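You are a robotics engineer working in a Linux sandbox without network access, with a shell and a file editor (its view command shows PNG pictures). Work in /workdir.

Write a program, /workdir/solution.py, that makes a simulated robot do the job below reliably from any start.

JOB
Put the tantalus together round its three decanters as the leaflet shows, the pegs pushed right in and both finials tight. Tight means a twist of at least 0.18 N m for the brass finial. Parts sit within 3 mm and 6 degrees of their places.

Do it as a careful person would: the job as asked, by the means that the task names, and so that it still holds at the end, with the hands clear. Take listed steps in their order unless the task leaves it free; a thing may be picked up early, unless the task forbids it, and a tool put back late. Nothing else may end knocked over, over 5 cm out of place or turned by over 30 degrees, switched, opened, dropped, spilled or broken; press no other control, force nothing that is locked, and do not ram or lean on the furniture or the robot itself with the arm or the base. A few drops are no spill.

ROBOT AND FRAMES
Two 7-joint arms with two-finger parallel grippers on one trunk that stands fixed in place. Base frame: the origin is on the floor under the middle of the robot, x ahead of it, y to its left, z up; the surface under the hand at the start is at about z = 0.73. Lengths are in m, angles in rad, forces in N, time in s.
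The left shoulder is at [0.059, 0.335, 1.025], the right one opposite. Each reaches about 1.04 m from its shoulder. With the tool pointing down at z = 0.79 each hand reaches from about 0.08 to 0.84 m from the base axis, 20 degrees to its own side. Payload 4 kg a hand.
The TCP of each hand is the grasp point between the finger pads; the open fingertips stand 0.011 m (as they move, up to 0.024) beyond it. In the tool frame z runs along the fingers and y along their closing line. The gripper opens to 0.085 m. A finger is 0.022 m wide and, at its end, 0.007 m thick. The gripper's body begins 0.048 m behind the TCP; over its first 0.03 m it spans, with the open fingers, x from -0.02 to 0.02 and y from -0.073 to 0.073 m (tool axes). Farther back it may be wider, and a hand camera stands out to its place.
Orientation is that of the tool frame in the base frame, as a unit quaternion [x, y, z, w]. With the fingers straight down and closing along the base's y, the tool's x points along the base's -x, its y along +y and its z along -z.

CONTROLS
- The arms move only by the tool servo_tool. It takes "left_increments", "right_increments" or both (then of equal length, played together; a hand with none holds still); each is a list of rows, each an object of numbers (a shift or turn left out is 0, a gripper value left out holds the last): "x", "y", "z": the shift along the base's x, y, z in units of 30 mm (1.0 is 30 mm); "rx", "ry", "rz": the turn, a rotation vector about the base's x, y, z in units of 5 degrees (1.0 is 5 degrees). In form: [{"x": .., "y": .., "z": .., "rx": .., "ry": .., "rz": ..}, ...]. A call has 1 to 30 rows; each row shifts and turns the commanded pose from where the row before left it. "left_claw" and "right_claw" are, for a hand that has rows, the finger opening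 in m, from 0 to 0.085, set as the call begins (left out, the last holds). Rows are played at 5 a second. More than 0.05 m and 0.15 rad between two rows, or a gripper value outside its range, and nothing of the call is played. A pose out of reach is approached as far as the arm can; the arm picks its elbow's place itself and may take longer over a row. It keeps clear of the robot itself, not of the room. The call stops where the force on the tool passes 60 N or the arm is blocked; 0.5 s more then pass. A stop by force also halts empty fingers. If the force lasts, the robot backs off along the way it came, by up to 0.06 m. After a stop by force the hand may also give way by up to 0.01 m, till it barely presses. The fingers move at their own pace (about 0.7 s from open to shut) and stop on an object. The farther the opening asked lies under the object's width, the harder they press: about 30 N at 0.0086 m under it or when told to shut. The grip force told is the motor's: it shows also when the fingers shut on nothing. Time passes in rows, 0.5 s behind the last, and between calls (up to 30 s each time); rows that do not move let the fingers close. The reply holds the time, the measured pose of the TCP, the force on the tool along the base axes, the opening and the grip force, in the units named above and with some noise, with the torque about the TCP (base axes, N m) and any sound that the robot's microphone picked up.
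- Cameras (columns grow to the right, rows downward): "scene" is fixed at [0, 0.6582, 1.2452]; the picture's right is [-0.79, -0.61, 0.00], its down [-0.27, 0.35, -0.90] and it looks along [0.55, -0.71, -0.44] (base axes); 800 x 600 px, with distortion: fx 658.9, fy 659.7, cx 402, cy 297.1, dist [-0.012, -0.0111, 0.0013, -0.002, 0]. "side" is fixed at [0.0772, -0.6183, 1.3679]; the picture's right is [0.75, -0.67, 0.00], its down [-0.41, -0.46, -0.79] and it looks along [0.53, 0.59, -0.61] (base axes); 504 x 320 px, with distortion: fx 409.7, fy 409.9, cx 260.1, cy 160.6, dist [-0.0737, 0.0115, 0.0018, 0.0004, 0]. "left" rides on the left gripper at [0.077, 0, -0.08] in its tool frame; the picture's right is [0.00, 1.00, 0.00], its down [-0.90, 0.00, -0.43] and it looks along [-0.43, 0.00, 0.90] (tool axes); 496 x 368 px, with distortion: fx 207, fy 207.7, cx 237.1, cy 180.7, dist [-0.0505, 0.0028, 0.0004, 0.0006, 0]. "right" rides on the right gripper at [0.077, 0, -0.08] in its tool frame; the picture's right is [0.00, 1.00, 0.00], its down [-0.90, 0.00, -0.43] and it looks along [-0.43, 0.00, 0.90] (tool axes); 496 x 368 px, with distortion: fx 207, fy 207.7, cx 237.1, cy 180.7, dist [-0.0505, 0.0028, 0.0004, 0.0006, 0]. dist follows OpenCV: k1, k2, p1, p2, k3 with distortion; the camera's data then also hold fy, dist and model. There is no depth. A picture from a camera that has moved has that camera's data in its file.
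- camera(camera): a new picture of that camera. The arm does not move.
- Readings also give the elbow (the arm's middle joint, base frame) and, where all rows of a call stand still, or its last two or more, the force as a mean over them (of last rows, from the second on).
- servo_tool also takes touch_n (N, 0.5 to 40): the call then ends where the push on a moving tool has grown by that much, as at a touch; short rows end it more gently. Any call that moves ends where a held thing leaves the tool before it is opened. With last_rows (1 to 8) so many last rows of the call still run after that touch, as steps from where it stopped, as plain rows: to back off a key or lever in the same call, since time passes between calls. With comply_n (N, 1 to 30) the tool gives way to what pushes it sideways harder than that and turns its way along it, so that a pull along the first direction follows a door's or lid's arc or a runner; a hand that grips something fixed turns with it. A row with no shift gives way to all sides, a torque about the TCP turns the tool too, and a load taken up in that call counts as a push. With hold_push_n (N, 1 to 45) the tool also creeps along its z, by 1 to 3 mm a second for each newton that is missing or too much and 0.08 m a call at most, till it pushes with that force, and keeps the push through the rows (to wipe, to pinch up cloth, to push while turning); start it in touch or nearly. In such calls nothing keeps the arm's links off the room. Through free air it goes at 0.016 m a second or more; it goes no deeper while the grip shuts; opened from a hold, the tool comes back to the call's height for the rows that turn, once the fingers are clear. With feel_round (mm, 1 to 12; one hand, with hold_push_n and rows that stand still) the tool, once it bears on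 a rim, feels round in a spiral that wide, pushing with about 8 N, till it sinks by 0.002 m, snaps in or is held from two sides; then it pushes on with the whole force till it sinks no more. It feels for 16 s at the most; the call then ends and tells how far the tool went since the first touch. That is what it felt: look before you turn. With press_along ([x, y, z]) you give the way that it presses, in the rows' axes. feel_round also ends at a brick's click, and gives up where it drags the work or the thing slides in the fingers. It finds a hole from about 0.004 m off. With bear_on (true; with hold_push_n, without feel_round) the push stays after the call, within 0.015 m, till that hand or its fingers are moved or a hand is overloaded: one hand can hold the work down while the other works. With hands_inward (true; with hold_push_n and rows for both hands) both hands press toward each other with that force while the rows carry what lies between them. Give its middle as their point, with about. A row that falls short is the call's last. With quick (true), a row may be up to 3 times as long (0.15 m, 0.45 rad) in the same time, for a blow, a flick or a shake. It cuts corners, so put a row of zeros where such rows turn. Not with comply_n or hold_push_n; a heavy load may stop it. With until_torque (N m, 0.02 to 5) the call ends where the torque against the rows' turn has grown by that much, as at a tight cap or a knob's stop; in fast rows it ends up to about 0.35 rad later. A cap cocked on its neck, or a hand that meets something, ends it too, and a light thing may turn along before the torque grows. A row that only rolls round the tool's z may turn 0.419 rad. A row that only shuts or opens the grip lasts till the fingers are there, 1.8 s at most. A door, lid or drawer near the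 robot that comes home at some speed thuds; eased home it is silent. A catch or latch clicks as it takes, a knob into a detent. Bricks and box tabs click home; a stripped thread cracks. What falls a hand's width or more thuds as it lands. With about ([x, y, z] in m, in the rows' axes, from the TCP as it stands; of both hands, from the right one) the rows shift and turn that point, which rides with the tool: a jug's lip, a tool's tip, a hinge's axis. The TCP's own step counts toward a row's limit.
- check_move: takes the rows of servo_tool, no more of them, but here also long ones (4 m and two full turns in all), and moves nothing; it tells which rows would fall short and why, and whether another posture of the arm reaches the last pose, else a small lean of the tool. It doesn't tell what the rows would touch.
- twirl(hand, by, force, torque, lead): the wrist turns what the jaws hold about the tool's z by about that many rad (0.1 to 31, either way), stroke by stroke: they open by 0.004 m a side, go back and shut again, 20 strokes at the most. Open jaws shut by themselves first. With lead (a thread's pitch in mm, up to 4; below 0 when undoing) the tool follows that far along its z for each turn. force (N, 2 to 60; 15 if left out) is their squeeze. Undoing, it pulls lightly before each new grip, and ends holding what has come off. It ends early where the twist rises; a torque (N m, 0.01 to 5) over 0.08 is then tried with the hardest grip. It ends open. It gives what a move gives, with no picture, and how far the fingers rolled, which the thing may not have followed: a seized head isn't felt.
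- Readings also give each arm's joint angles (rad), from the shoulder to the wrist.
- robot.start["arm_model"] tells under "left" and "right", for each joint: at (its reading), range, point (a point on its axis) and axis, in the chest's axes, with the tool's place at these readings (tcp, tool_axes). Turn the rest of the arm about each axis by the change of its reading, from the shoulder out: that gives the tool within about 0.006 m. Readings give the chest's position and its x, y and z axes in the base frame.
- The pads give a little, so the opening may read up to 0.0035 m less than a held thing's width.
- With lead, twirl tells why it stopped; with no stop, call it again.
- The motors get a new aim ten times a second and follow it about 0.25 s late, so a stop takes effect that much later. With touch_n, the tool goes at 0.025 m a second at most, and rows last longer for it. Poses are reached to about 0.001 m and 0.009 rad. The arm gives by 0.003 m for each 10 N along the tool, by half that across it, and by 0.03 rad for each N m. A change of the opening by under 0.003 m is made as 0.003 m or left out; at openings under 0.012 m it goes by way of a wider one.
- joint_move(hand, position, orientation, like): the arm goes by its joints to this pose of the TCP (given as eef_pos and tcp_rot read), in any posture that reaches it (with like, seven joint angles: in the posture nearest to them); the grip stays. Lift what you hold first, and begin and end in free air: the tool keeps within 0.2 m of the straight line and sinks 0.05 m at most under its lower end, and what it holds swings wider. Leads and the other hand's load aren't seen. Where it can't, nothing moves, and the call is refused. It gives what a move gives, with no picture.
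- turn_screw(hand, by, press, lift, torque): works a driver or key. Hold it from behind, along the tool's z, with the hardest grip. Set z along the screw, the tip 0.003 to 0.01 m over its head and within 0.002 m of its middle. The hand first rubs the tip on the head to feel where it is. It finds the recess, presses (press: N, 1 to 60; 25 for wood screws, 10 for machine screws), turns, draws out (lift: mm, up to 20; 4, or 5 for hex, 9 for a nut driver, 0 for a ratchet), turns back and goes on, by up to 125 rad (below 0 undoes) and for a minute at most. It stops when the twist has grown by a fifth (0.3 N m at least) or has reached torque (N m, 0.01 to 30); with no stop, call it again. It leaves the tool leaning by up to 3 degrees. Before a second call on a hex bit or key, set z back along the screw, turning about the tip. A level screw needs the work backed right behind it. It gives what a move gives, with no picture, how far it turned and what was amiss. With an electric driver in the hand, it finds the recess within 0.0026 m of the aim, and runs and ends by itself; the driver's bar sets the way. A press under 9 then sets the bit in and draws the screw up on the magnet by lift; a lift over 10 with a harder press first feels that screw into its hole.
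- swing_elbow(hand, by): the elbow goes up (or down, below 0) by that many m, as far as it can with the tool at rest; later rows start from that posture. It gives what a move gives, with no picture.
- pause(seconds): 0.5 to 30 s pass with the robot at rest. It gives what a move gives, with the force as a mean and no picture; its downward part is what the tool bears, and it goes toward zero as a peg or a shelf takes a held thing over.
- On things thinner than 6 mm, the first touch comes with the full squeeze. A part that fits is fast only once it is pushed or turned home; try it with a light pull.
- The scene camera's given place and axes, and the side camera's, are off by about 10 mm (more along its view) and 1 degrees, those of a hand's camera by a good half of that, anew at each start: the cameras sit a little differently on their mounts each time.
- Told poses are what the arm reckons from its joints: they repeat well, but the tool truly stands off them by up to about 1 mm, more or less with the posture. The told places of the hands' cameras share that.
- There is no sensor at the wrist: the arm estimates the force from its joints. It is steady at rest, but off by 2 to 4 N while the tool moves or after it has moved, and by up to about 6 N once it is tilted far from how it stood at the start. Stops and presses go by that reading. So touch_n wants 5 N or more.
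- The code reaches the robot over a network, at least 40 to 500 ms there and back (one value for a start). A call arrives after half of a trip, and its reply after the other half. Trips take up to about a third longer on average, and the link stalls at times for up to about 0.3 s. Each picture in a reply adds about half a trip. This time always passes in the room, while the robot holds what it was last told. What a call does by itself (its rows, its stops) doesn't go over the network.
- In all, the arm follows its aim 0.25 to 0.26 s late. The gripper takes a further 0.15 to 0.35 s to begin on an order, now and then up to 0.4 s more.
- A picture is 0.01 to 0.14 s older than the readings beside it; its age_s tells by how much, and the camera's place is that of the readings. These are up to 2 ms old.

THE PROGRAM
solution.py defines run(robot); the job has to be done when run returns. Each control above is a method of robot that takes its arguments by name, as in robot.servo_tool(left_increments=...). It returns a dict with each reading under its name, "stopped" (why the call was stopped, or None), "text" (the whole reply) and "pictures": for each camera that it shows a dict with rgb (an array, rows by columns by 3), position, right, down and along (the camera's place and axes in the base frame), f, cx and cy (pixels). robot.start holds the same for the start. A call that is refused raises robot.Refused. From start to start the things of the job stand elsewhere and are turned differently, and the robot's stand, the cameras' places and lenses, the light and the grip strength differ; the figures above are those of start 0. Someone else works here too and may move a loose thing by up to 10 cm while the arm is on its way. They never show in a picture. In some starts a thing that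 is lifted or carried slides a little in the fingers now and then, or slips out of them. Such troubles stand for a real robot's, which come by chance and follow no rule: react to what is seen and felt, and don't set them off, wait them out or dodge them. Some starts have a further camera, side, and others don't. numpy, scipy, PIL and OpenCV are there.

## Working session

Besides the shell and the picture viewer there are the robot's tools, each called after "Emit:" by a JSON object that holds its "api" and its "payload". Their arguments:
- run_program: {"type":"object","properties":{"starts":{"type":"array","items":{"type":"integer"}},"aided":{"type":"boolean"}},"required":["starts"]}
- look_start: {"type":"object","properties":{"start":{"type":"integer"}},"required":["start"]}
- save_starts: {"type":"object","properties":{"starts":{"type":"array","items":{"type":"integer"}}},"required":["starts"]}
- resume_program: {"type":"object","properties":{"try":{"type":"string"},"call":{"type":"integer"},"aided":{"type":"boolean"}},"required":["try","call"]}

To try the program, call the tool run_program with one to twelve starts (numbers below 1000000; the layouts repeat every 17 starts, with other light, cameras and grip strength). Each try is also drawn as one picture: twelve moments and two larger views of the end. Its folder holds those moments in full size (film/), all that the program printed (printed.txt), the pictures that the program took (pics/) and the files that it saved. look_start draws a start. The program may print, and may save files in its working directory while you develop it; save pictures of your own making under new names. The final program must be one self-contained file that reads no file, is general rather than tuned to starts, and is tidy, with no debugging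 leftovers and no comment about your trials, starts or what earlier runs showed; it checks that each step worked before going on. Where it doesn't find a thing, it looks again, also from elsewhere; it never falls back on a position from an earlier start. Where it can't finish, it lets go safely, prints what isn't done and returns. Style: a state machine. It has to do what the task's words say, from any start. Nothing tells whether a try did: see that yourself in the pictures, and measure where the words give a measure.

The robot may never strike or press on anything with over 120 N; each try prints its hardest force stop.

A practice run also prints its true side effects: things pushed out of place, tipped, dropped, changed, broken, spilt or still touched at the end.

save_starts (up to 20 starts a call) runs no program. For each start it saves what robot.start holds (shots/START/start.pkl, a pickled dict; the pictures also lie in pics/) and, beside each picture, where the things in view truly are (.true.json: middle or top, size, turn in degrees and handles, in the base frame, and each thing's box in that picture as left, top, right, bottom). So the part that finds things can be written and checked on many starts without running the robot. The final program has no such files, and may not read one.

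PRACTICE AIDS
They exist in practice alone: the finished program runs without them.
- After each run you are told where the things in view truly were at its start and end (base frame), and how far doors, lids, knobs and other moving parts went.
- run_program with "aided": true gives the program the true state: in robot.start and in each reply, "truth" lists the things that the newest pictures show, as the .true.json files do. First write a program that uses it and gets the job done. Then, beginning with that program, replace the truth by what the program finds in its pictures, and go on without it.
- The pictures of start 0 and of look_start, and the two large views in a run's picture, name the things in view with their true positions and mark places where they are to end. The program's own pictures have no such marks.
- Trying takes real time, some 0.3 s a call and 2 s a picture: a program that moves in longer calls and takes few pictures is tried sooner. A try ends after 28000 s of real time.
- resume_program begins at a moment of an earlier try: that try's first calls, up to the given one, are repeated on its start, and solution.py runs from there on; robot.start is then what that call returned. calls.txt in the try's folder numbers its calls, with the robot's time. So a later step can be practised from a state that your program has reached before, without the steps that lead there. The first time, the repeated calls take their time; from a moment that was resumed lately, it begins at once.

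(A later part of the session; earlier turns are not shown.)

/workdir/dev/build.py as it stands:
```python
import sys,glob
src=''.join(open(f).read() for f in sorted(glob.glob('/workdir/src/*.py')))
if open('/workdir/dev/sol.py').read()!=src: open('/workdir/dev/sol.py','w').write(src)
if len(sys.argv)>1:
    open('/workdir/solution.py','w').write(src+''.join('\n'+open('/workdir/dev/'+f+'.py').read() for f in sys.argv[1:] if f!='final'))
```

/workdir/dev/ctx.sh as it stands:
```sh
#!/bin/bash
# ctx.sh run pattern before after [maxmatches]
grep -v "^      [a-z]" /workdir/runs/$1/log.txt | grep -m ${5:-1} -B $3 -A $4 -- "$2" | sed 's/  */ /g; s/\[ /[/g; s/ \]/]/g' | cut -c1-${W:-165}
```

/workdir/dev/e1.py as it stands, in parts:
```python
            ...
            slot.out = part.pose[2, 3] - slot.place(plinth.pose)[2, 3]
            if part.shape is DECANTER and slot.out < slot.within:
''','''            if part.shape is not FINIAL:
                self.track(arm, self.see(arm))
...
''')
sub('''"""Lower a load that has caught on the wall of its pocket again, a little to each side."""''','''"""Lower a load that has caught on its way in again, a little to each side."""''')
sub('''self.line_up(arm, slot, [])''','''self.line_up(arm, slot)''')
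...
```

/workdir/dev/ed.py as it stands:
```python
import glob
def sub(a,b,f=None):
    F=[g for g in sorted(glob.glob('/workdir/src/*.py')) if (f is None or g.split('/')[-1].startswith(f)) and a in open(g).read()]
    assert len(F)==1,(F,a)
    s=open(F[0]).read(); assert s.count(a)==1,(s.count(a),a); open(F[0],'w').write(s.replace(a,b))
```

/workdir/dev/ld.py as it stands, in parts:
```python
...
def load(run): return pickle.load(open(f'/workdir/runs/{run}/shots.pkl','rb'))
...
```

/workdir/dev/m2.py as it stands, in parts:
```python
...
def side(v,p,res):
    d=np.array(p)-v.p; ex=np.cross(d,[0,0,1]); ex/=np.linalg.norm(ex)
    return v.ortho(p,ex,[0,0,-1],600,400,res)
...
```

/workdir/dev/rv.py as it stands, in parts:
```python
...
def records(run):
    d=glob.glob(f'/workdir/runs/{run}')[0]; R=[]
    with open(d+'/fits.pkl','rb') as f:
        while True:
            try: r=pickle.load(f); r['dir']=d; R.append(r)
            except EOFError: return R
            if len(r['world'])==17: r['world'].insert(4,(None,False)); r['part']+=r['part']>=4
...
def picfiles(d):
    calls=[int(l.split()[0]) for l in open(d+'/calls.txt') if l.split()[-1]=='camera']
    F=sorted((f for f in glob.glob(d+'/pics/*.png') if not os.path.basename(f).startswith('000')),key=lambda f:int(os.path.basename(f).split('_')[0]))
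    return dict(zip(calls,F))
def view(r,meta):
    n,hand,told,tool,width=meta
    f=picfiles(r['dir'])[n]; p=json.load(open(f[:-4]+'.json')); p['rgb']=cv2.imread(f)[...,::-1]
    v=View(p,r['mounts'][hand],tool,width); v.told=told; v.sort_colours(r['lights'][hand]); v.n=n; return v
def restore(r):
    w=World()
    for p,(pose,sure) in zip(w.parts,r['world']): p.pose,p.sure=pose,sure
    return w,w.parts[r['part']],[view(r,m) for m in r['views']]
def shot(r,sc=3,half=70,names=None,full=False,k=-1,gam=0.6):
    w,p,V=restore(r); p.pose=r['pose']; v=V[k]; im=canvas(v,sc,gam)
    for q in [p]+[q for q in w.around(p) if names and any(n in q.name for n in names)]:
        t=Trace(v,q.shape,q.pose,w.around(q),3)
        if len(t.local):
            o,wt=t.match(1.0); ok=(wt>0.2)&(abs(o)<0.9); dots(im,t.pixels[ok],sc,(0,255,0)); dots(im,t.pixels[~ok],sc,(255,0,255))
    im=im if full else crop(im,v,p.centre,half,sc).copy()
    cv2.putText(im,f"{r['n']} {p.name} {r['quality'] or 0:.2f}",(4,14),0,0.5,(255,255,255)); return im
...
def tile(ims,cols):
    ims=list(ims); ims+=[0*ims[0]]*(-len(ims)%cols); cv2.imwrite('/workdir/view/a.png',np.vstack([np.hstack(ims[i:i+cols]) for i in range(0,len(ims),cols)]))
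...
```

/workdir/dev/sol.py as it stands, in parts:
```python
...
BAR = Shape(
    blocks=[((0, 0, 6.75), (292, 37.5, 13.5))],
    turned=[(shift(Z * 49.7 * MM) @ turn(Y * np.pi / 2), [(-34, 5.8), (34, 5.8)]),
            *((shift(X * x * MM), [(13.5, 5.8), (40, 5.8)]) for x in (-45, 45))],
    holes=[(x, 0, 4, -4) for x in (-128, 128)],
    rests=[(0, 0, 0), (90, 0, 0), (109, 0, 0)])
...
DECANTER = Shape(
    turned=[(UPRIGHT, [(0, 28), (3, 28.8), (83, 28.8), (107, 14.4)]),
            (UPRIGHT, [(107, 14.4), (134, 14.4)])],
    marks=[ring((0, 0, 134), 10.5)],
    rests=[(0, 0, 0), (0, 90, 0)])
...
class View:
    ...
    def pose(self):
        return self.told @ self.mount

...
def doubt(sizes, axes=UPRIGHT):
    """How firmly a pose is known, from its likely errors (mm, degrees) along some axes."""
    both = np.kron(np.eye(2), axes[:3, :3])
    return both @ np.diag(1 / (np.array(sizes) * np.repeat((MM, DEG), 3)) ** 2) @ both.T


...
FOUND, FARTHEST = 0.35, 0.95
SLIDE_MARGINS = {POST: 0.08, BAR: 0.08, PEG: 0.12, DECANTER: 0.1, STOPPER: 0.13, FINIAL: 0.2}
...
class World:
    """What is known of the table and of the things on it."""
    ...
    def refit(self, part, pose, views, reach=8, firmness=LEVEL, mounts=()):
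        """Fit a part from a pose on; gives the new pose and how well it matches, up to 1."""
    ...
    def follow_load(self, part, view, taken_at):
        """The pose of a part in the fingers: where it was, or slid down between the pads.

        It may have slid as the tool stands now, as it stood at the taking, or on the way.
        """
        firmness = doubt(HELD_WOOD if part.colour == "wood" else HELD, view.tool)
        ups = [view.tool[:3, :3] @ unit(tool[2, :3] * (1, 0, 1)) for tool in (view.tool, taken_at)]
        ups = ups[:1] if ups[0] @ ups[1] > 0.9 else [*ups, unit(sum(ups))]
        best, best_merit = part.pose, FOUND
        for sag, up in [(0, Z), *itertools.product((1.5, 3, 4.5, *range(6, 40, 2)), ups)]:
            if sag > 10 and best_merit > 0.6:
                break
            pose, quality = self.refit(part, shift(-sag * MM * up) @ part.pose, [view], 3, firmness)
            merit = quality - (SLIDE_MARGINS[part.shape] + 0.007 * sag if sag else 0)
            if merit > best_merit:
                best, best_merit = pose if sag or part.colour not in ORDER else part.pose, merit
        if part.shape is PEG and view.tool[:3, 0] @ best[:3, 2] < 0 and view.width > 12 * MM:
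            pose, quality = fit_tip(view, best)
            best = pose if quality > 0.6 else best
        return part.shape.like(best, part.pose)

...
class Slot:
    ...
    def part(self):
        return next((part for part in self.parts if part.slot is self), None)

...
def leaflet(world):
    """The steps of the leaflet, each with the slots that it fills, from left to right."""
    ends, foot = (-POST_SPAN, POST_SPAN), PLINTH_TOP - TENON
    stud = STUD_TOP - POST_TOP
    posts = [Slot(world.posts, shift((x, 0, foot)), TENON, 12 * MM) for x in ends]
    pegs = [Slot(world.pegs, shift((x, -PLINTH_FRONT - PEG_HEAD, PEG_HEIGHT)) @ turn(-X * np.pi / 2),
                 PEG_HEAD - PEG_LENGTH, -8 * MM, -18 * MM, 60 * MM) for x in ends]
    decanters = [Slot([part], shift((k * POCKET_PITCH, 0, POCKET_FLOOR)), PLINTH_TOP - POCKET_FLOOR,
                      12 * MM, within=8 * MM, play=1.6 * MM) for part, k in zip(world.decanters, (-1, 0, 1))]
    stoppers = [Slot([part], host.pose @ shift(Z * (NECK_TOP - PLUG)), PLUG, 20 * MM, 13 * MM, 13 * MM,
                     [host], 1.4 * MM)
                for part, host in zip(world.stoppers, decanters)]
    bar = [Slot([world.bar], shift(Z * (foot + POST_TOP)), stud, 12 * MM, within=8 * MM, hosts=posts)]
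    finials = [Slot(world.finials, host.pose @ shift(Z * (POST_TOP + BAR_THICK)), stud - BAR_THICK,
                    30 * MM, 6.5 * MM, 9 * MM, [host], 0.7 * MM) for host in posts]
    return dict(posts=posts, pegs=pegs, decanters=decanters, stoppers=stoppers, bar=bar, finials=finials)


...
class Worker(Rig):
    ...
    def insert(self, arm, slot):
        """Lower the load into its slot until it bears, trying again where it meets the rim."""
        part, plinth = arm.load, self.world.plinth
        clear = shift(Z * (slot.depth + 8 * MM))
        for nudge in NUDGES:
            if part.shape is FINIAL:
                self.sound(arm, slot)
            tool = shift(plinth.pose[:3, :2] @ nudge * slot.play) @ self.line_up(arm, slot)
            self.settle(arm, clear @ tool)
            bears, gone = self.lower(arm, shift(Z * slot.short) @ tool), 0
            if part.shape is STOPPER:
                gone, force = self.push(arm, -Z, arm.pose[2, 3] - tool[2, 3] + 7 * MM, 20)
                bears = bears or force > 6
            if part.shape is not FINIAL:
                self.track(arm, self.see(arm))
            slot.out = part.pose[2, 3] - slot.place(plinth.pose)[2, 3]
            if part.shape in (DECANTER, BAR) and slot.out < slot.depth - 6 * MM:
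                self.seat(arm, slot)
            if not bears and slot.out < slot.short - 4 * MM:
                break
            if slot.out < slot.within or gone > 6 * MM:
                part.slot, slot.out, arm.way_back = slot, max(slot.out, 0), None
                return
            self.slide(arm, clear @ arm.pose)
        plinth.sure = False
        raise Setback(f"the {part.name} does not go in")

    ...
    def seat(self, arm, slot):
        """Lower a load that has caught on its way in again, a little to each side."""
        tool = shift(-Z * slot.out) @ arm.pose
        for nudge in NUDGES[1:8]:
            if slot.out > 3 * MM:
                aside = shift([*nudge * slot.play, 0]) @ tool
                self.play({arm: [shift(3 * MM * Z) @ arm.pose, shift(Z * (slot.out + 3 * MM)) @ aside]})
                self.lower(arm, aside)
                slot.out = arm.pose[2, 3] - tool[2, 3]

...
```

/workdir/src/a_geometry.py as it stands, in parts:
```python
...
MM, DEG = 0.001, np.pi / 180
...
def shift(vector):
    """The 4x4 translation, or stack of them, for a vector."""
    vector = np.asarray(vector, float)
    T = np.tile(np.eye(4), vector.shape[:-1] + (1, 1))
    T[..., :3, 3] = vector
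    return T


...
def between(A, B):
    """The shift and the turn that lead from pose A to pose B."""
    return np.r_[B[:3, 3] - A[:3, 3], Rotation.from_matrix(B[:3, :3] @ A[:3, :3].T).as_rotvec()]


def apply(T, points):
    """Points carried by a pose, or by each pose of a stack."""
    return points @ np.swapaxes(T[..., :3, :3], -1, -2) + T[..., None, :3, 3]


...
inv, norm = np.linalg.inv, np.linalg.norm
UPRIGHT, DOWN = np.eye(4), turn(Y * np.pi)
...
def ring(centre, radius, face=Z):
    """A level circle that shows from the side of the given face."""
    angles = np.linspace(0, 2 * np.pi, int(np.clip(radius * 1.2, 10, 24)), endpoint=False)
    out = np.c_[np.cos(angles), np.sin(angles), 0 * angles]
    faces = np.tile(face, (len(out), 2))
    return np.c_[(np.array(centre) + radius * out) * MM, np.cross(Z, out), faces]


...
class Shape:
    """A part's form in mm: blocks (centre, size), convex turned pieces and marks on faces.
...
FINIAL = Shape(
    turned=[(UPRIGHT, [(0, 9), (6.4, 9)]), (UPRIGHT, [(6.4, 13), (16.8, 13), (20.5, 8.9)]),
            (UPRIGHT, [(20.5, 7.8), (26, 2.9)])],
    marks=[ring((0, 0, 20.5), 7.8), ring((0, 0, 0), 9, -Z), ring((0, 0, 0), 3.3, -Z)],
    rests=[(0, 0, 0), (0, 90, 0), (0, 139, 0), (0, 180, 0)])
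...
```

```bash
cd /workdir && for s in 103 107 115 109; do echo "== $s"; awk '/INJECT finial/{b=1} /twirl/{b=0} b' runs/035_start$s/log.txt | grep -v " go \|host \|line_up\| lower \| insert\| sound" | sed 's/fit finial held q 1.00 x1//; s/  */ /g' | cut -c1-110 | head -30; done
```

```text
== 103
1039 1667 INJECT finial [-2.1 -2.1 0. ]
1045 1676 -> w 25.5 F [ 0. -1.5 -0.8]
1048 1680 d [-0.2 0.9 0.8 0.1 -0. 0. ] err [-0.4 -1. 0.5] tilt 0/0
1053 1686 d [-0.3 0.6 0.5 -0. -0. 0. ] err [-0.6 -0.6 0.9] tilt 0/0
1057 1690 d [-0.1 0.4 0.3 -0.1 0. -0. ] err [-0.8 -0.2 1.2] tilt 0/0
1064 1702 -> [-0.1 -0.5 1.4 -0.4 -0.3 0. ] F [ 0.4 -0.5 -0.7]
1065 1703 -> grip [-3.2 0.5 26.5]
1066 1703 d [-0.1 -0.1 0. -0. 0. 0. ] err [-0.2 0.6 -0.7] tilt 0/0
1069 1706 d [ 0. -0.1 0. -0. -0. 0. ] err [-1. 0.2 -0.3] tilt 0/0
1079 1721 -> [ 0.6 -0. 3.9 0. 0.1 -0.4] F [-0.1 0.7 -0.1]
1081 1723 d [ 0.1 -0.1 0. 0. 0. -0. ] err [-0.2 1.3 0.1] tilt 0/0
1085 1726 d [-0.2 -0.3 -0.2 0. -0. -0. ] err [-0.6 0.3 0.2] tilt 0/0
1089 1730 d [ 0. -0. -0. -0. -0. 0.] err [-0.7 -0.1 -0. ] tilt 0/0
1096 1742 -> [-0.3 -0.7 0.1 -0.1 -0.2 -0.1] F [-1.8 0.1 0.4]
1097 1744 -> grip [-2.6 0.7 26.6]
1098 1744 d [-0.1 -0.2 -0.1 0. -0. -0. ] err [-1.1 0.2 -0.3] tilt 0/0
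1103 1749 d [-0. 0. -0. -0. -0. -0.] err [-0.8 0.6 0.3] tilt 1/0
1108 1755 d [-0. -0. -0.1 -0. -0. -0. ] err [-1.3 -0.2 -0.3] tilt 0/0
1116 1767 -> [ 0.8 0.1 4.9 -0.2 -0.3 -0.1] F [-1.2 -0.1 0.9]
1118 1769 d [-0.1 0. -0. 0. -0. 0. ] err [-0.6 0.3 -0.1] tilt 0/0
1125 1776 d [-0.1 -0. -0. -0. -0. 0. ] err [-0.8 0.6 -0.4] tilt 0/0
1130 1782 d [-0.1 -0. -0. -0. -0. 0. ] err [-1. 0. -0.8] tilt 0/0
1135 1787 d [ 0. 0. -0. -0. -0. 0.] err [-1. -0.2 -0.6] tilt 0/0
1142 1798 -> [ 0.6 0. -0.3 -0.1 -0. -0. ] F [-0.8 0.4 0.5]
1143 1800 -> grip [-2.4 1.1 26.9]
1144 1800 d [-0. -0.1 -0. 0. 0. -0. ] err [-0.7 -0.1 -0.5] tilt 0/0
1152 1812 -> [ 0.2 -0.2 -0. 0.2 -0.2 -0. ] F [0.9 0.8 0.5]
1185 2048 INJECT finial [ 0. -2.5 0. ]
1188 2053 -> w 26.0 F [-0.6 -1.1 -1.6]
1191 2058 d [ 0.1 0.9 -0.7 0. -0. -0. ] err [ 0.6 -0.5 -0.5] tilt 0/0
== 107
1253 2432 INJECT finial [-0. -3. 0.]
1259 2443 -> w 26.0 F [-0.3 -0.7 1.8]
1262 2448 d [0. 0. 0. 0. 0. 0.] err [-0.4 -2.9 -0. ] tilt 0/0
1267 2456 d [ 0.1 0.6 0.5 -0. -0. -0. ] err [-0.7 -3.1 0. ] tilt 0/0
1272 2464 d [-0.2 0.6 0.6 0. 0.1 -0. ] err [-0.3 -1.9 0.4] tilt 0/1
1277 2471 d [-0. 0.5 0.3 -0. 0. 0. ] err [-0. -1.6 1.4] tilt 0/0
1282 2482 -> [ 0.3 0.6 1.2 0.1 -0.3 -0. ] F [-1.3 -0.4 1.9]
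1283 2484 -> grip [-2.9 0.1 27.1]
1284 2484 d [-0.1 0.1 0.1 -0. -0. -0. ] err [-0.6 -0.4 -0.3] tilt 0/0
1286 2486 d [ 0.1 0.1 0.1 0. -0. 0. ] err [-0.7 -0.6 -0.2] tilt 0/0
1294 2502 -> [-0.2 -0.7 0.1 -0.2 -0.4 0.1] F [0.2 1.5 2.5]
1323 2745 INJECT finial [ 0. -2.5 -0. ]
1328 2754 -> w 25.3 F [-2.6 0.8 -1.2]
1331 2759 d [-0.2 1.2 -0.8 0.1 0. 0. ] err [ 0.1 -1.3 -1.1] tilt 0/0
1335 2764 d [-0.1 0.2 -0.1 0.1 0. -0. ] err [ 0. -1.3 -0.9] tilt 0/0
1338 2772 -> [ 0.1 0.1 -0.9 0.3 0.2 -0. ] F [-2.1 0.3 0.1]
1339 2774 -> grip [ 2. -0.2 27.7]
1340 2774 d [-0.1 0. 0.1 0.1 0. 0. ] err [-0. -1.9 -1.4] tilt 0/1
1347 2788 -> [ 0.2 0.4 4.1 0. -0.5 -0. ] F [-1.1 1.6 0.6]
1349 2790 d [-0.1 0. 0. 0. 0. -0. ] err [-0.2 -1.8 -0.6] tilt 0/2
1356 2799 d [ 0. -0. 0.1 -0.1 0. 0. ] err [ 0.4 -1.7 -0.7] tilt 0/2
1361 2807 d [ 0. 0.1 0. -0. 0. -0. ] err [ 0.4 -1.4 -1. ] tilt 0/1
1368 2821 -> [ 0.5 0.1 -0.9 0.2 -0.2 -0.1] F [-2.9 0.1 6.1]
1369 2823 -> grip [ 2. -0.3 27.4]
1370 2823 d [ 0. 0. 0. -0. 0. 0.] err [ 0.1 -1.5 -0.7] tilt 0/1
1375 2830 d [ 0. 0. 0.1 -0. 0. -0. ] err [-0. -1.6 -0.7] tilt 0/1
1384 2848 -> [ 0.1 -0.1 -0.9 0.1 -0.1 -0.1] F [-3.4 1.8 5.3]
== 115
1259 2126 INJECT finial [-0. -3. 0.]
1265 2136 -> w 25.7 F [-1.7 -0.5 1.3]
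1266 2138 SWING left [0.67, 1.11, -0.53, 0.97, 0.52, 1.16, 0.43] -> [0.77, 1.06, -0.26, 0.98, 0.26, 1.12, 0.56
1269 2143 d [ 0. -0.4 -0.4 0. 0. 0. ] err [ 0.4 -2.8 0.1] tilt 0/0
1271 2145 d [-0.1 -0.2 -0.2 0.1 0. 0. ] err [-0.1 -3. -0.3] tilt 0/0
1278 2158 -> [ 0.9 0.6 -0.4 -0.1 -0.3 0.1] F [ 0.6 -1. 1.7]
1279 2159 -> grip [ 1.4 0. 27.4]
1280 2159 d [-0. -0.1 -0.1 0.1 -0. 0. ] err [-0.4 -3.3 -0.7] tilt 1/1
1282 2162 d [-0.1 -0.2 -0.1 0.1 0. 0. ] err [-0.5 -3.5 -1.1] tilt 0/0
1290 2175 -> [ 0.4 -0.1 4.1 0.2 -0.1 0. ] F [-1.9 -1.4 1.6]
1292 2177 d [ 0. 0.1 0.2 0.1 -0. 0. ] err [ 0.1 -3.5 -1. ] tilt 0/0
1295 2179 d [ 0. 0. 0.1 0.1 -0. 0. ] err [ 0.3 -3.1 -0.8] tilt 0/1
1300 2186 d [-0.1 -0.1 0. 0.1 0. -0. ] err [-0.4 -3.7 -0.2] tilt 0/1
1307 2198 -> [ 0.5 -0.7 -0.8 -0.3 0.2 0. ] F [-1.2 -0.6 0.1]
1308 2200 -> grip [ 1.5 0.2 27.2]
1309 2200 d [0. 0. 0. 0. 0. 0.] err [-0.3 -3.3 -0.5] tilt 0/1
1319 2216 -> [-0.2 -0.4 4.4 0. -0.3 -0. ] F [ 0.3 -0.9 1.6]
1321 2218 d [0. 0. 0. 0. 0. 0.] err [-0.1 -3.4 -0.3] tilt 0/1
1328 2226 d [ 0.1 0. 0.1 0. 0.1 -0. ] err [ 0.4 -3.5 -0.6] tilt 0/1
1331 2230 d [-0. 0.1 0.1 0.1 -0. -0. ] err [-0.3 -3.1 -0.9] tilt 0/1
1334 2236 -> [-0.2 -0.4 -0.6 -0. -0.1 -0. ] F [-0.4 -0.4 1.1]
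1335 2238 -> grip [ 1.4 0.1 27. ]
1336 2238 d [0.1 0. 0. 0.1 0. 0. ] err [-0.1 -2.9 0.1] tilt 0/1
1343 2250 -> [-0.1 -0. 4.4 0.1 -0.1 -0. ] F [-0.1 -1.6 2.6]
1345 2251 d [0. 0. 0. 0. 0. 0.] err [-0.2 -3.6 -0.4] tilt 0/1
1348 2254 d [ 0.1 0. 0.1 0.1 -0. 0. ] err [ 0. -3.7 -0.8] tilt 0/1
1350 2256 d [-0. 0.1 0.1 0. -0. 0. ] err [ 0.4 -3.3 -0.9] tilt 0/1
1357 2269 -> [-0.1 -0.3 -0.5 -0.3 -0.3 0.5] F [-1.4 -1.3 0.6]
1358 2271 -> grip [ 1.2 0. 26.8]
1359 2271 d [-0. 0.1 0.2 0.1 0. 0. ] err [ 0.3 -2.9 -0. ] tilt 0/1
== 109
1182 1982 INJECT finial [-0. -3. -0.]
1185 1987 -> w 25.1 F [ 0.8 -1.8 -1.3]
1188 1992 d [-0.2 -0.3 -0.3 -0.1 -0. 0. ] err [-0.1 -3.3 0. ] tilt 0/1
1193 1998 d [ 0.1 -0.1 -0.1 -0. -0. -0. ] err [-0.6 -3.4 -0.1] tilt 0/0
1198 2005 d [ 0. -0.3 -0.3 0.1 0. 0. ] err [-0.7 -3.7 -0.8] tilt 0/0
1203 2011 d [0. 0.2 0.2 0. 0. 0. ] err [-0.1 -3.9 -0.4] tilt 0/0
1210 2024 -> [ 0.3 -0.2 -0.5 -0.3 0. 0. ] F [0.7 1.4 2.8]
1211 2026 -> grip [ 0. 0.1 27.4]
1212 2026 d [ 0.1 0.1 0.2 0.1 0. -0. ] err [-0.3 -2.7 -0.2] tilt 0/0
1217 2032 d [0. 0. 0. 0. 0. 0.] err [-0.1 -2.8 0. ] tilt 0/0
1227 2048 -> [ 0.2 -0.3 4.5 0.2 -0.2 0. ] F [1.9 2. 1.3]
1229 2050 d [0. 0. 0. 0. 0. 0.] err [-0.5 -3.8 0.2] tilt 0/0
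1234 2056 d [-0. -0.3 -0.3 0.1 0. 0. ] err [ 0.2 -3.4 -0.4] tilt 0/0
1241 2069 -> [ 0.2 0.2 -0.7 0. -0.1 0.1] F [2.2 1.1 2.4]
1242 2071 -> grip [ 0.2 0.1 27.5]
1243 2071 d [ 0.1 -0.2 -0.1 0.1 0. 0. ] err [-0.2 -4.5 -0.3] tilt 0/0
1254 2089 -> [-1. 0.2 4.1 0.1 -0.3 -0. ] F [3.1 1.5 1.3]
1256 2090 d [-0. -0.1 -0. 0. 0.1 0. ] err [-0.6 -4.3 -0.5] tilt 0/0
1263 2099 d [0.1 0.1 0.1 0.1 0. 0. ] err [ 0. -4.1 -0.6] tilt 0/0
1268 2105 d [-0. 0. 0. 0.1 -0. 0. ] err [ 0.1 -3.6 -0. ] tilt 0/1
1271 2112 -> [ 0.2 -0. -0.9 0. 0. 0.1] F [0.3 2.5 0.1]
1272 2114 -> grip [ 0.3 -0. 27.5]
1273 2114 d [0. 0. 0. 0. 0. 0.] err [ 0.3 -4.2 -0.5] tilt 0/1
1278 2120 d [ 0. 0.1 0.1 0.1 -0. -0. ] err [ 0.5 -3.3 -0.4] tilt 0/1
1288 2136 -> [0.1 0.4 4.4 0.1 0. 0. ] F [-0.3 0.4 3.1]
1290 2138 d [ 0.1 -0.1 -0.1 0.1 0. 0. ] err [ 0.5 -3.3 -0.5] tilt 0/1
1297 2146 d [-0.1 0. 0. 0.1 -0. -0. ] err [-0.2 -4. -0.4] tilt 0/1
1304 2158 -> [ 0.1 -0.1 -1.2 0.1 -0.1 -0.1] F [ 0.7 -0.4 2.3]
1305 2160 -> grip [ 1.2 -0.1 26.3]
1306 2160 d [ 0.2 -0. 0. 0.1 -0. -0. ] err [ 0. -4.7 0.3] tilt 0/1
```

```bash
cd /workdir && for s in 107 115; do echo "== $s"; awk '/INJECT bar/{b=1} / FINIALS/{b=0} b' runs/035_start$s/log.txt | grep -E "^ *[0-9]+ +[0-9]+     -> " | cut -c1-60; done; cd dev; cat > t107.py <<'E'
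from rv import *
out=[]
for f in sorted(glob.glob('/workdir/runs/035*/fits.pkl')):
    d=os.path.dirname(f); W=World()
    for r in records(os.path.basename(d)):
        if W.parts[r['part']].name!='finial' or not r['truth']: continue
        c=apply(r['pose'],FINIAL.middle)[0]
        L=[t for t in r['truth'] if t['name']=='brass finial']
        if L: r['t']=min(L,key=lambda t:norm(c-t['centre'])); out.append(r)
R=out+pickle.load(open('/tmp/fin.pkl','rb'))
R=[r for r in R if r['kind']=='load' and r['t']['centre'][2]>0.97 and r['views'][-1][3][2,2]<-0.99 and all(m[0] in picfiles(r['dir']) for m in r['views'])]
G={}
for r in R: G.setdefault((os.path.basename(r['dir']),r['part']),[]).append(r)
R=[r for g in G.values() for r in g[::max(1,len(g)//4)][:4]]
pickle.dump(R,open('/tmp/fin2.pkl','wb')); print(len(G),len(R))
ims=[]
for k,g in G.items():
    if k[0].startswith('035'):
        r=g[1]; w,p,V=restore(r); v=V[0]
        true=shift(np.array(r['t']['centre'])-apply(r['pose'],FINIAL.middle)[0])@r['pose']
        firm=doubt((0.1,0.4,0.1,0.4,0.5,0.4),v.tool)
        print(k,[round(float(w.refit(p,shift(v.tool[:3,0]*x*MM)@true,V,3,firm)[1]),2) for x in range(-5,6)])
        r=dict(r); ims.append(shot(r,5,36)); r['pose']=true; ims.append(shot(r,5,36))
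tile(ims[4:16],4)
E
python3 t107.py
```

```text
== 107
1057   2115     -> [-0.4  0.4 14.4  0.2 -0.1 -0.1] F [-3.2 -
1079   2153     -> out 14.4
1114   2207     -> [-0.3  0.6 25.8 -0.1 -0.1  0.2] F [-2.1  
1151   2263     -> [-0.1 -0.1 14.1  0.6  0.2  0.3] F [-2.6  
1173   2302     -> out 13.6
1208   2355     -> [ 0.2 -0.1 25.1  0.5 -0.   0.2] F [-2.4 -
1233   2394     -> [ 0.2  0.  -0.1  0.1 -0.1 -0.1] F [-2.4 -
1234   2394     -> out -0.2
== 115
1101   1905     -> [-0.2  0.3 29.3  0.3 -0.2  0. ] F [ 1.5 -
1134   1945     -> [-0.6 -0.2 28.8  0.1  0.1  0.2] F [ 0.8 -
1167   1986     -> [-0.6 -0.  16.9 -0.2 -0.2 -0.3] F [ 1.4  
1189   2018     -> out 16.7
1214   2051     -> [-0.8  0.2  0.6  0.2 -0.7  0.3] F [ 0.6 -
1215   2051     -> out 0.4
95 234
('035_start103', 17) [0.49, 0.29, 0.22, 0.61, 0.67, 0.56, 0.56, 0.32, 0.28, 0.27, 0.2]
('035_start103', 16) [0.07, 0.03, 0.16, 0.24, 0.44, 0.5, 0.88, 0.42, 0.61, 0.3, 0.4]
('035_start107', 16) [0.21, 0.23, 0.28, 0.26, 0.47, 0.65, 0.69, 0.44, 0.4, 0.42, 0.38]
('035_start107', 17) [0.03, 0.2, 0.25, 0.56, 0.96, 0.63, 0.52, 0.42, 0.22, 0.3, 0.26]
('035_start109', 16) [0.42, 0.27, 0.48, 0.52, 0.56, 0.7, 0.58, 0.35, 0.36, 0.43, 0.38]
('035_start109', 17) [0.23, 0.26, 0.35, 0.23, 0.36, 0.62, 0.29, 0.27, 0.23, 0.38, 0.32]
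('035_start115', 17) [0.0, 0.21, 0.21, 0.33, 0.62, 0.52, 0.33, 0.33, 0.48, 0.57, 0.13]
('035_start115', 16) [0.21, 0.25, 0.29, 0.5, 0.8, 0.52, 0.23, 0.19, 0.27, 0.32, 0.29]
```

View /workdir/view/a.png

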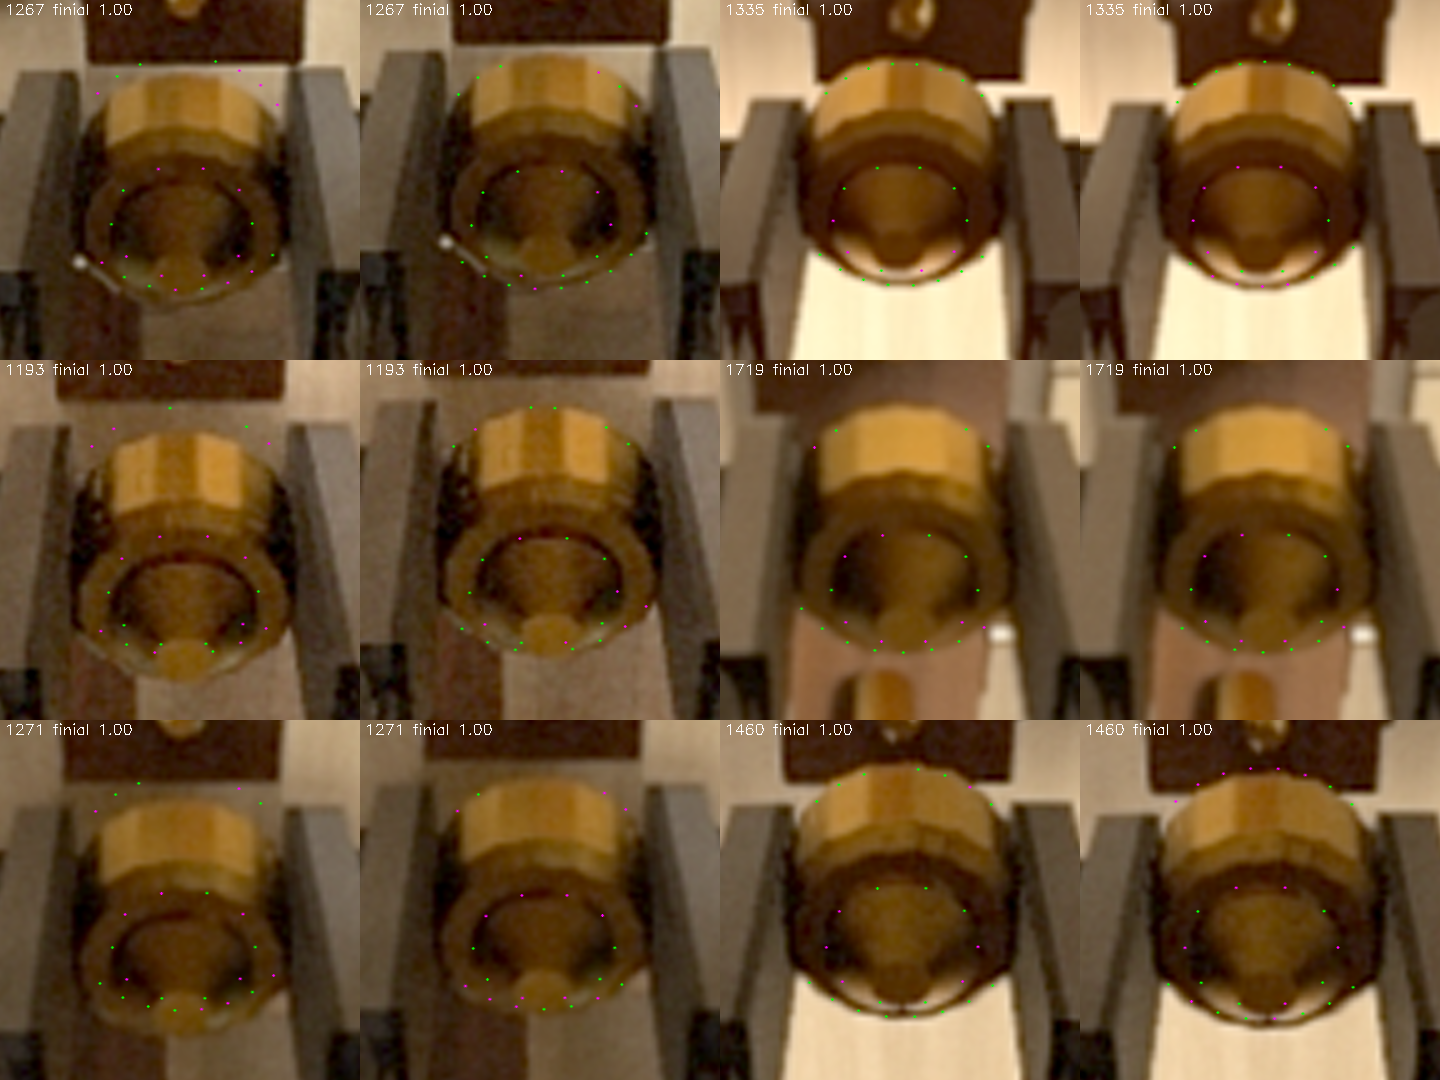

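```bash
cd /workdir/dev; cat > t108.py <<'E'
from rv import *
RS=[(0,0,0),(0,90,0),(0,139,0),(0,180,0)]
under=[ring((0,0,0),9,-Z),ring((0,0,0),3.3,-Z)]
def model(h1=16.8,h2=20,r2=10.3,r3=7.8,rings='abc',hc=6.4):
    M=dict(a=ring((0,0,h2),r3),b=ring((0,0,h1),13),c=ring((0,0,h2),r2),d=ring((0,0,26),2.9))
    return Shape(turned=[(UPRIGHT,[(0,9),(hc,9)]),(UPRIGHT,[(hc,13),(h1,13),(h2,r2)]),(UPRIGHT,[(h2,r3),(26,2.9)])],marks=under+[M[k] for k in rings],rests=RS)
R=pickle.load(open('/tmp/fin2.pkl','rb')); R=[r for r in R if r['t']['tilt']<3]
D=[]
for r in R:
    w,p,V=restore(r); v=V[0]
    true=shift(np.array(r['t']['centre'])-apply(r['pose'],FINIAL.middle)[0])@r['pose']; D.append((w,p,V,true,r))
def test(sh,step=1,sub=2):
    E=[];G=[]
    for w,p,V,true,r in D[::sub]:
        v=V[0]; p.shape=sh; firm=doubt((0.6,0.4,0.1,0.4,0.5,0.4),v.tool)
        F=[w.refit(p,shift(v.tool[:3,0]*x*MM)@true,V,3,firm) for x in np.arange(-5.5,6,step)]
        X=np.array([between(true,f[0])[:3]@v.tool[:3,0]/MM for f in F]); Q=np.array([f[1] for f in F])
        E.append(X[Q.argmax()]); G.append(Q[abs(X)<1.5].max(initial=0)-Q[abs(X)>2].max())
    E=np.array(E); return f'mean {E.mean():.2f} sd {E.std():.2f} bad {(abs(E)>1.7).sum()}/{len(E)} margin {np.percentile(G,[0,3,10,50]).round(2)}'
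if __name__=='__main__':
    print('new',test(FINIAL),flush=True)
    for rings in ('a','ab','abc','abcd'): print(rings,test(model(rings=rings)),flush=True)
E
time python3 t108.py; grep -n "def fitdims" -A22 *.py | head -40
```

```text
new mean -0.26 sd 0.76 bad 3/115 margin [-0.06  0.01  0.17  0.33]
a mean -0.17 sd 0.83 bad 2/115 margin [-0.31  0.02  0.17  0.34]
ab mean -0.25 sd 0.84 bad 4/115 margin [-0.28  0.04  0.21  0.36]
abc mean -0.23 sd 0.88 bad 6/115 margin [-0.16  0.04  0.1   0.26]
abcd mean -0.28 sd 0.74 bad 3/115 margin [-0.21  0.1   0.19  0.3 ]
util.py:45:def fitdims(make,x0,groups,prior=3.0,iters=6):
util.py-46-    """groups: list of (pose, firmness, views, others)"""
util.py-47-    from scipy.spatial import cKDTree
util.py-48-    x=np.array(x0,float); poses=[g[0].copy() for g in groups]; n=len(x)
util.py-49-    for it in range(iters):
util.py-50-        sp=[2.5,2,1.5,1.2,1,1][min(it,5)]; part=Part('p',make(x),'x'); TG=[]
util.py-51-        for gi,(p0,F,views,others) in enumerate(groups):
util.py-52-            for v in views:
util.py-53-                t=Trace(v,part.shape,poses[gi],others,5)
util.py-54-                if len(t.local)<6: continue
util.py-55-                o,w=t.match(sp); TG.append((gi,v,t.pixels+o[:,None]*t.normal,t.normal,w,t.local))
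util.py-56-        def res(shape,poses):
util.py-57-            out=[]
util.py-58-            for gi,v,q,nn,w,loc in TG:
util.py-59-                E=shape.edges(apply(inv(poses[gi]),v.pose[:3,3])[0]); k=cKDTree(E[:,:3]).query(loc)[1]
util.py-60-                E=carried(poses[gi],E[k]); px=v.project(E[:,:3]); al=unit(v.project(E[:,:3]+1e-4*E[:,3:6])-px); m=al[:,::-1]*(-1,1); m*=np.sign((m*nn).sum(1))[:,None]
util.py-61-                out.append(((px-q)*m).sum(1))
util.py-62-            return np.concatenate(out)
util.py-63-        W=np.concatenate([t[4] for t in TG]); r=res(part.shape,poses); J=[]
util.py-64-        for k in range(n):
util.py-65-            e=np.zeros(n); e[k]=0.15; J.append(np.clip((res(make(x+e),poses)-res(make(x-e),poses))/0.3,-3,3))
util.py-66-        for gi in range(len(groups)):
util.py-67-            for k in range(6):
real	2m16.713s
user	2m13.740s
sys	0m1.777s
```

```bash
cd /workdir/dev; cat > e2.py <<'E'
from ed import sub
sub('''        It may have slid as the tool stands now, as it stood at the taking, or on the way.
''','''        It may have slid as the tool stands now, as it stood at the taking, or on the way.
        A finial is so small that a grip a little off its middle counts too.
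''')
sub('''        best, best_merit = part.pose, FOUND
        for sag, up in [(0, Z), *itertools.product((1.5, 3, 4.5, *range(6, 40, 2)), ups)]:
''','''        across = [view.tool[:3, 0], -view.tool[:3, 0]] if part.shape is FINIAL else []
        slides = [*itertools.product((1.5, 3, 4.5), across + ups), *itertools.product(range(6, 40, 2), ups)]
        best, best_merit = part.pose, FOUND
        for sag, up in [(0, Z), *slides]:
''')
sub('''            if part.shape in (DECANTER, BAR) and slot.out < slot.depth - 6 * MM:
''','''            if part.shape is DECANTER and slot.out < slot.within:
''')
sub('''"""Lower a load that has caught on its way in again, a little to each side."""''','''"""Lower a load that has caught on the wall of its pocket again, a little to each side."""''')
sub('''stud, 12 * MM, within=8 * MM, hosts=posts)]''','''stud, 12 * MM, 0, 9 * MM, posts, 0.5 * MM)]''')
E
python3 e2.py; python3 build.py; cat > t109.py <<'E'
from t108 import *
import sol
for margin in (0.2,0.12):
    sol.SLIDE_MARGINS[FINIAL]=margin
    for off in (0,-3,2,-2):
        E=[]
        for w,p,V,true,r in D[::3]:
            v=V[0]; p.pose=shift(v.tool[:3,0]*off*MM)@true
            for _ in range(2): p.pose=w.follow_load(p,v,v.tool)
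            e=between(true,p.pose)[:3]; s=p.centre-v.pose[:3,3]; E.append((e-s*e[2]/s[2])@v.tool[:3,0]/MM)
        E=np.array(E); print(margin,off,f'mean {E.mean():.2f} sd {E.std():.2f} >1.5: {(abs(E)>1.5).sum()} >2.2: {(abs(E)>2.2).sum()} of {len(E)}',flush=True)
E
time python3 t109.py
```

```text
0.2 0 mean -0.19 sd 0.70 >1.5: 2 >2.2: 0 of 77
0.2 -3 mean -0.38 sd 0.97 >1.5: 14 >2.2: 2 of 77
0.2 2 mean 0.04 sd 0.85 >1.5: 7 >2.2: 0 of 77
0.2 -2 mean -0.31 sd 0.77 >1.5: 8 >2.2: 0 of 77
0.12 0 mean -0.18 sd 0.76 >1.5: 4 >2.2: 0 of 77
0.12 -3 mean -0.23 sd 0.83 >1.5: 9 >2.2: 0 of 77
0.12 2 mean -0.12 sd 0.81 >1.5: 5 >2.2: 0 of 77
0.12 -2 mean -0.27 sd 0.79 >1.5: 8 >2.2: 0 of 77
real	6m27.924s
user	6m23.923s
sys	0m1.621s
```

```bash
cd /workdir/dev; python3 - <<'E'
from ed import sub
sub('STOPPER: 0.13, FINIAL: 0.2}','STOPPER: 0.13, FINIAL: 0.16}')
E
W=150 bash ctx.sh 035_start107 "did not get the bar" 10 1; W=150 bash ctx.sh 035_start109 "bar is not where" 4 0;  W=150 bash ctx.sh 035_start115 "green stopper is not where" 4 0
```

```text
 947 1905 r [0.3 -0.1 0.] F [-0.5 1.2 7.]
 948 1907 r [-0.1 0.3 0.] F [-1.1 0.7 3.]
 948 1907 -> gone 6.3 23
 949 1909 STOPPERS cpu 104
 949 1909 BAR cpu 104
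 950 1909 take bar right [537. -604. 789. 0. 20. 271.] -> [635. -83. 982. 0. 20. 273.] 
 952 1916 go r [537 -622 840 0 20 271] n3 7s twist 312/316 bend 1.35 q [-0.754, 0.956, -0.136, 1.075, -0.159, 1.346, 2.307]
 953 1916 fit bar q 0.65 x1 d [-1.9 1.3 0. 0. 0. -1.1] err [-0.1 -0.5 0.] tilt 0/0 yaw -89.8/-90.0
 958 1924 fit bar q 0.66 x1 d [0.1 0. 0. 0. 0. -0.] err [0. -0.5 0.] tilt 0/0 yaw -89.9/-90.0
 964 1935 fit bar q 0.30 x2 d [-0. -0. 0. 0. 0. 0.] err [61. 76.5 0.] tilt 0/0 yaw -89.8/-89.0
 970 1949 SETBACK the fingers did not get the bar
 970 1949 RECOVER cpu 106
1085 1813 take bar right [489. -524. 790. 0. 0. 120.] -> [533. -87. 983. 0. 0. 90.] 
1086 1815 SWING right [0.67, 0.55, 0.55, 1.39, -0.29, 1.28, -1.67] -> [0.58, 0.53, 0.39, 1.39, -0.2, 1.26, -1.75] elbow [0.244, -0.217, 1.386] None
1088 1820 go r [489 -524 845 0 0 119] n3 5s twist 156/143 bend 0.82 q [-0.225, 0.621, 0.309, 1.719, -0.241, 0.841, -0.415]
1089 1820 fit bar q 0.32 x1 d [-11.4 -1.4 0. 0. 0. 0.2] err [39.7 -42.8 0.] tilt 0/0 yaw -60.2/120.0
1089 1820 SETBACK the bar is not where it was
 859 1472 STOPPERS cpu 102
 860 1472 take green stopper right [656. -272. 778. 0. 15. 255.] -> [603. 81. 915. 0. 15. 254.] 
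 862 1477 go r [651 -286 830 0 15 255] n2 5s twist 250/269 bend 0.94 q [-0.307, 0.897, -0.482, 1.321, 0.15, 0.92, 1.23]
 863 1477 fit green stopper q 0.00 x1 d [-0.5 1.1 0. 0. 0. 0.] err [16.9 77.4 13.] tilt 0/86
 863 1477 SETBACK the green stopper is not where it was
```

```bash
cd /workdir && python3 dev/build.py hook inject && cp -r src backup/src_035; df -h /workdir | tail -1
```

```text
/dev/vda        252G  6.4G   75G   8% /
```

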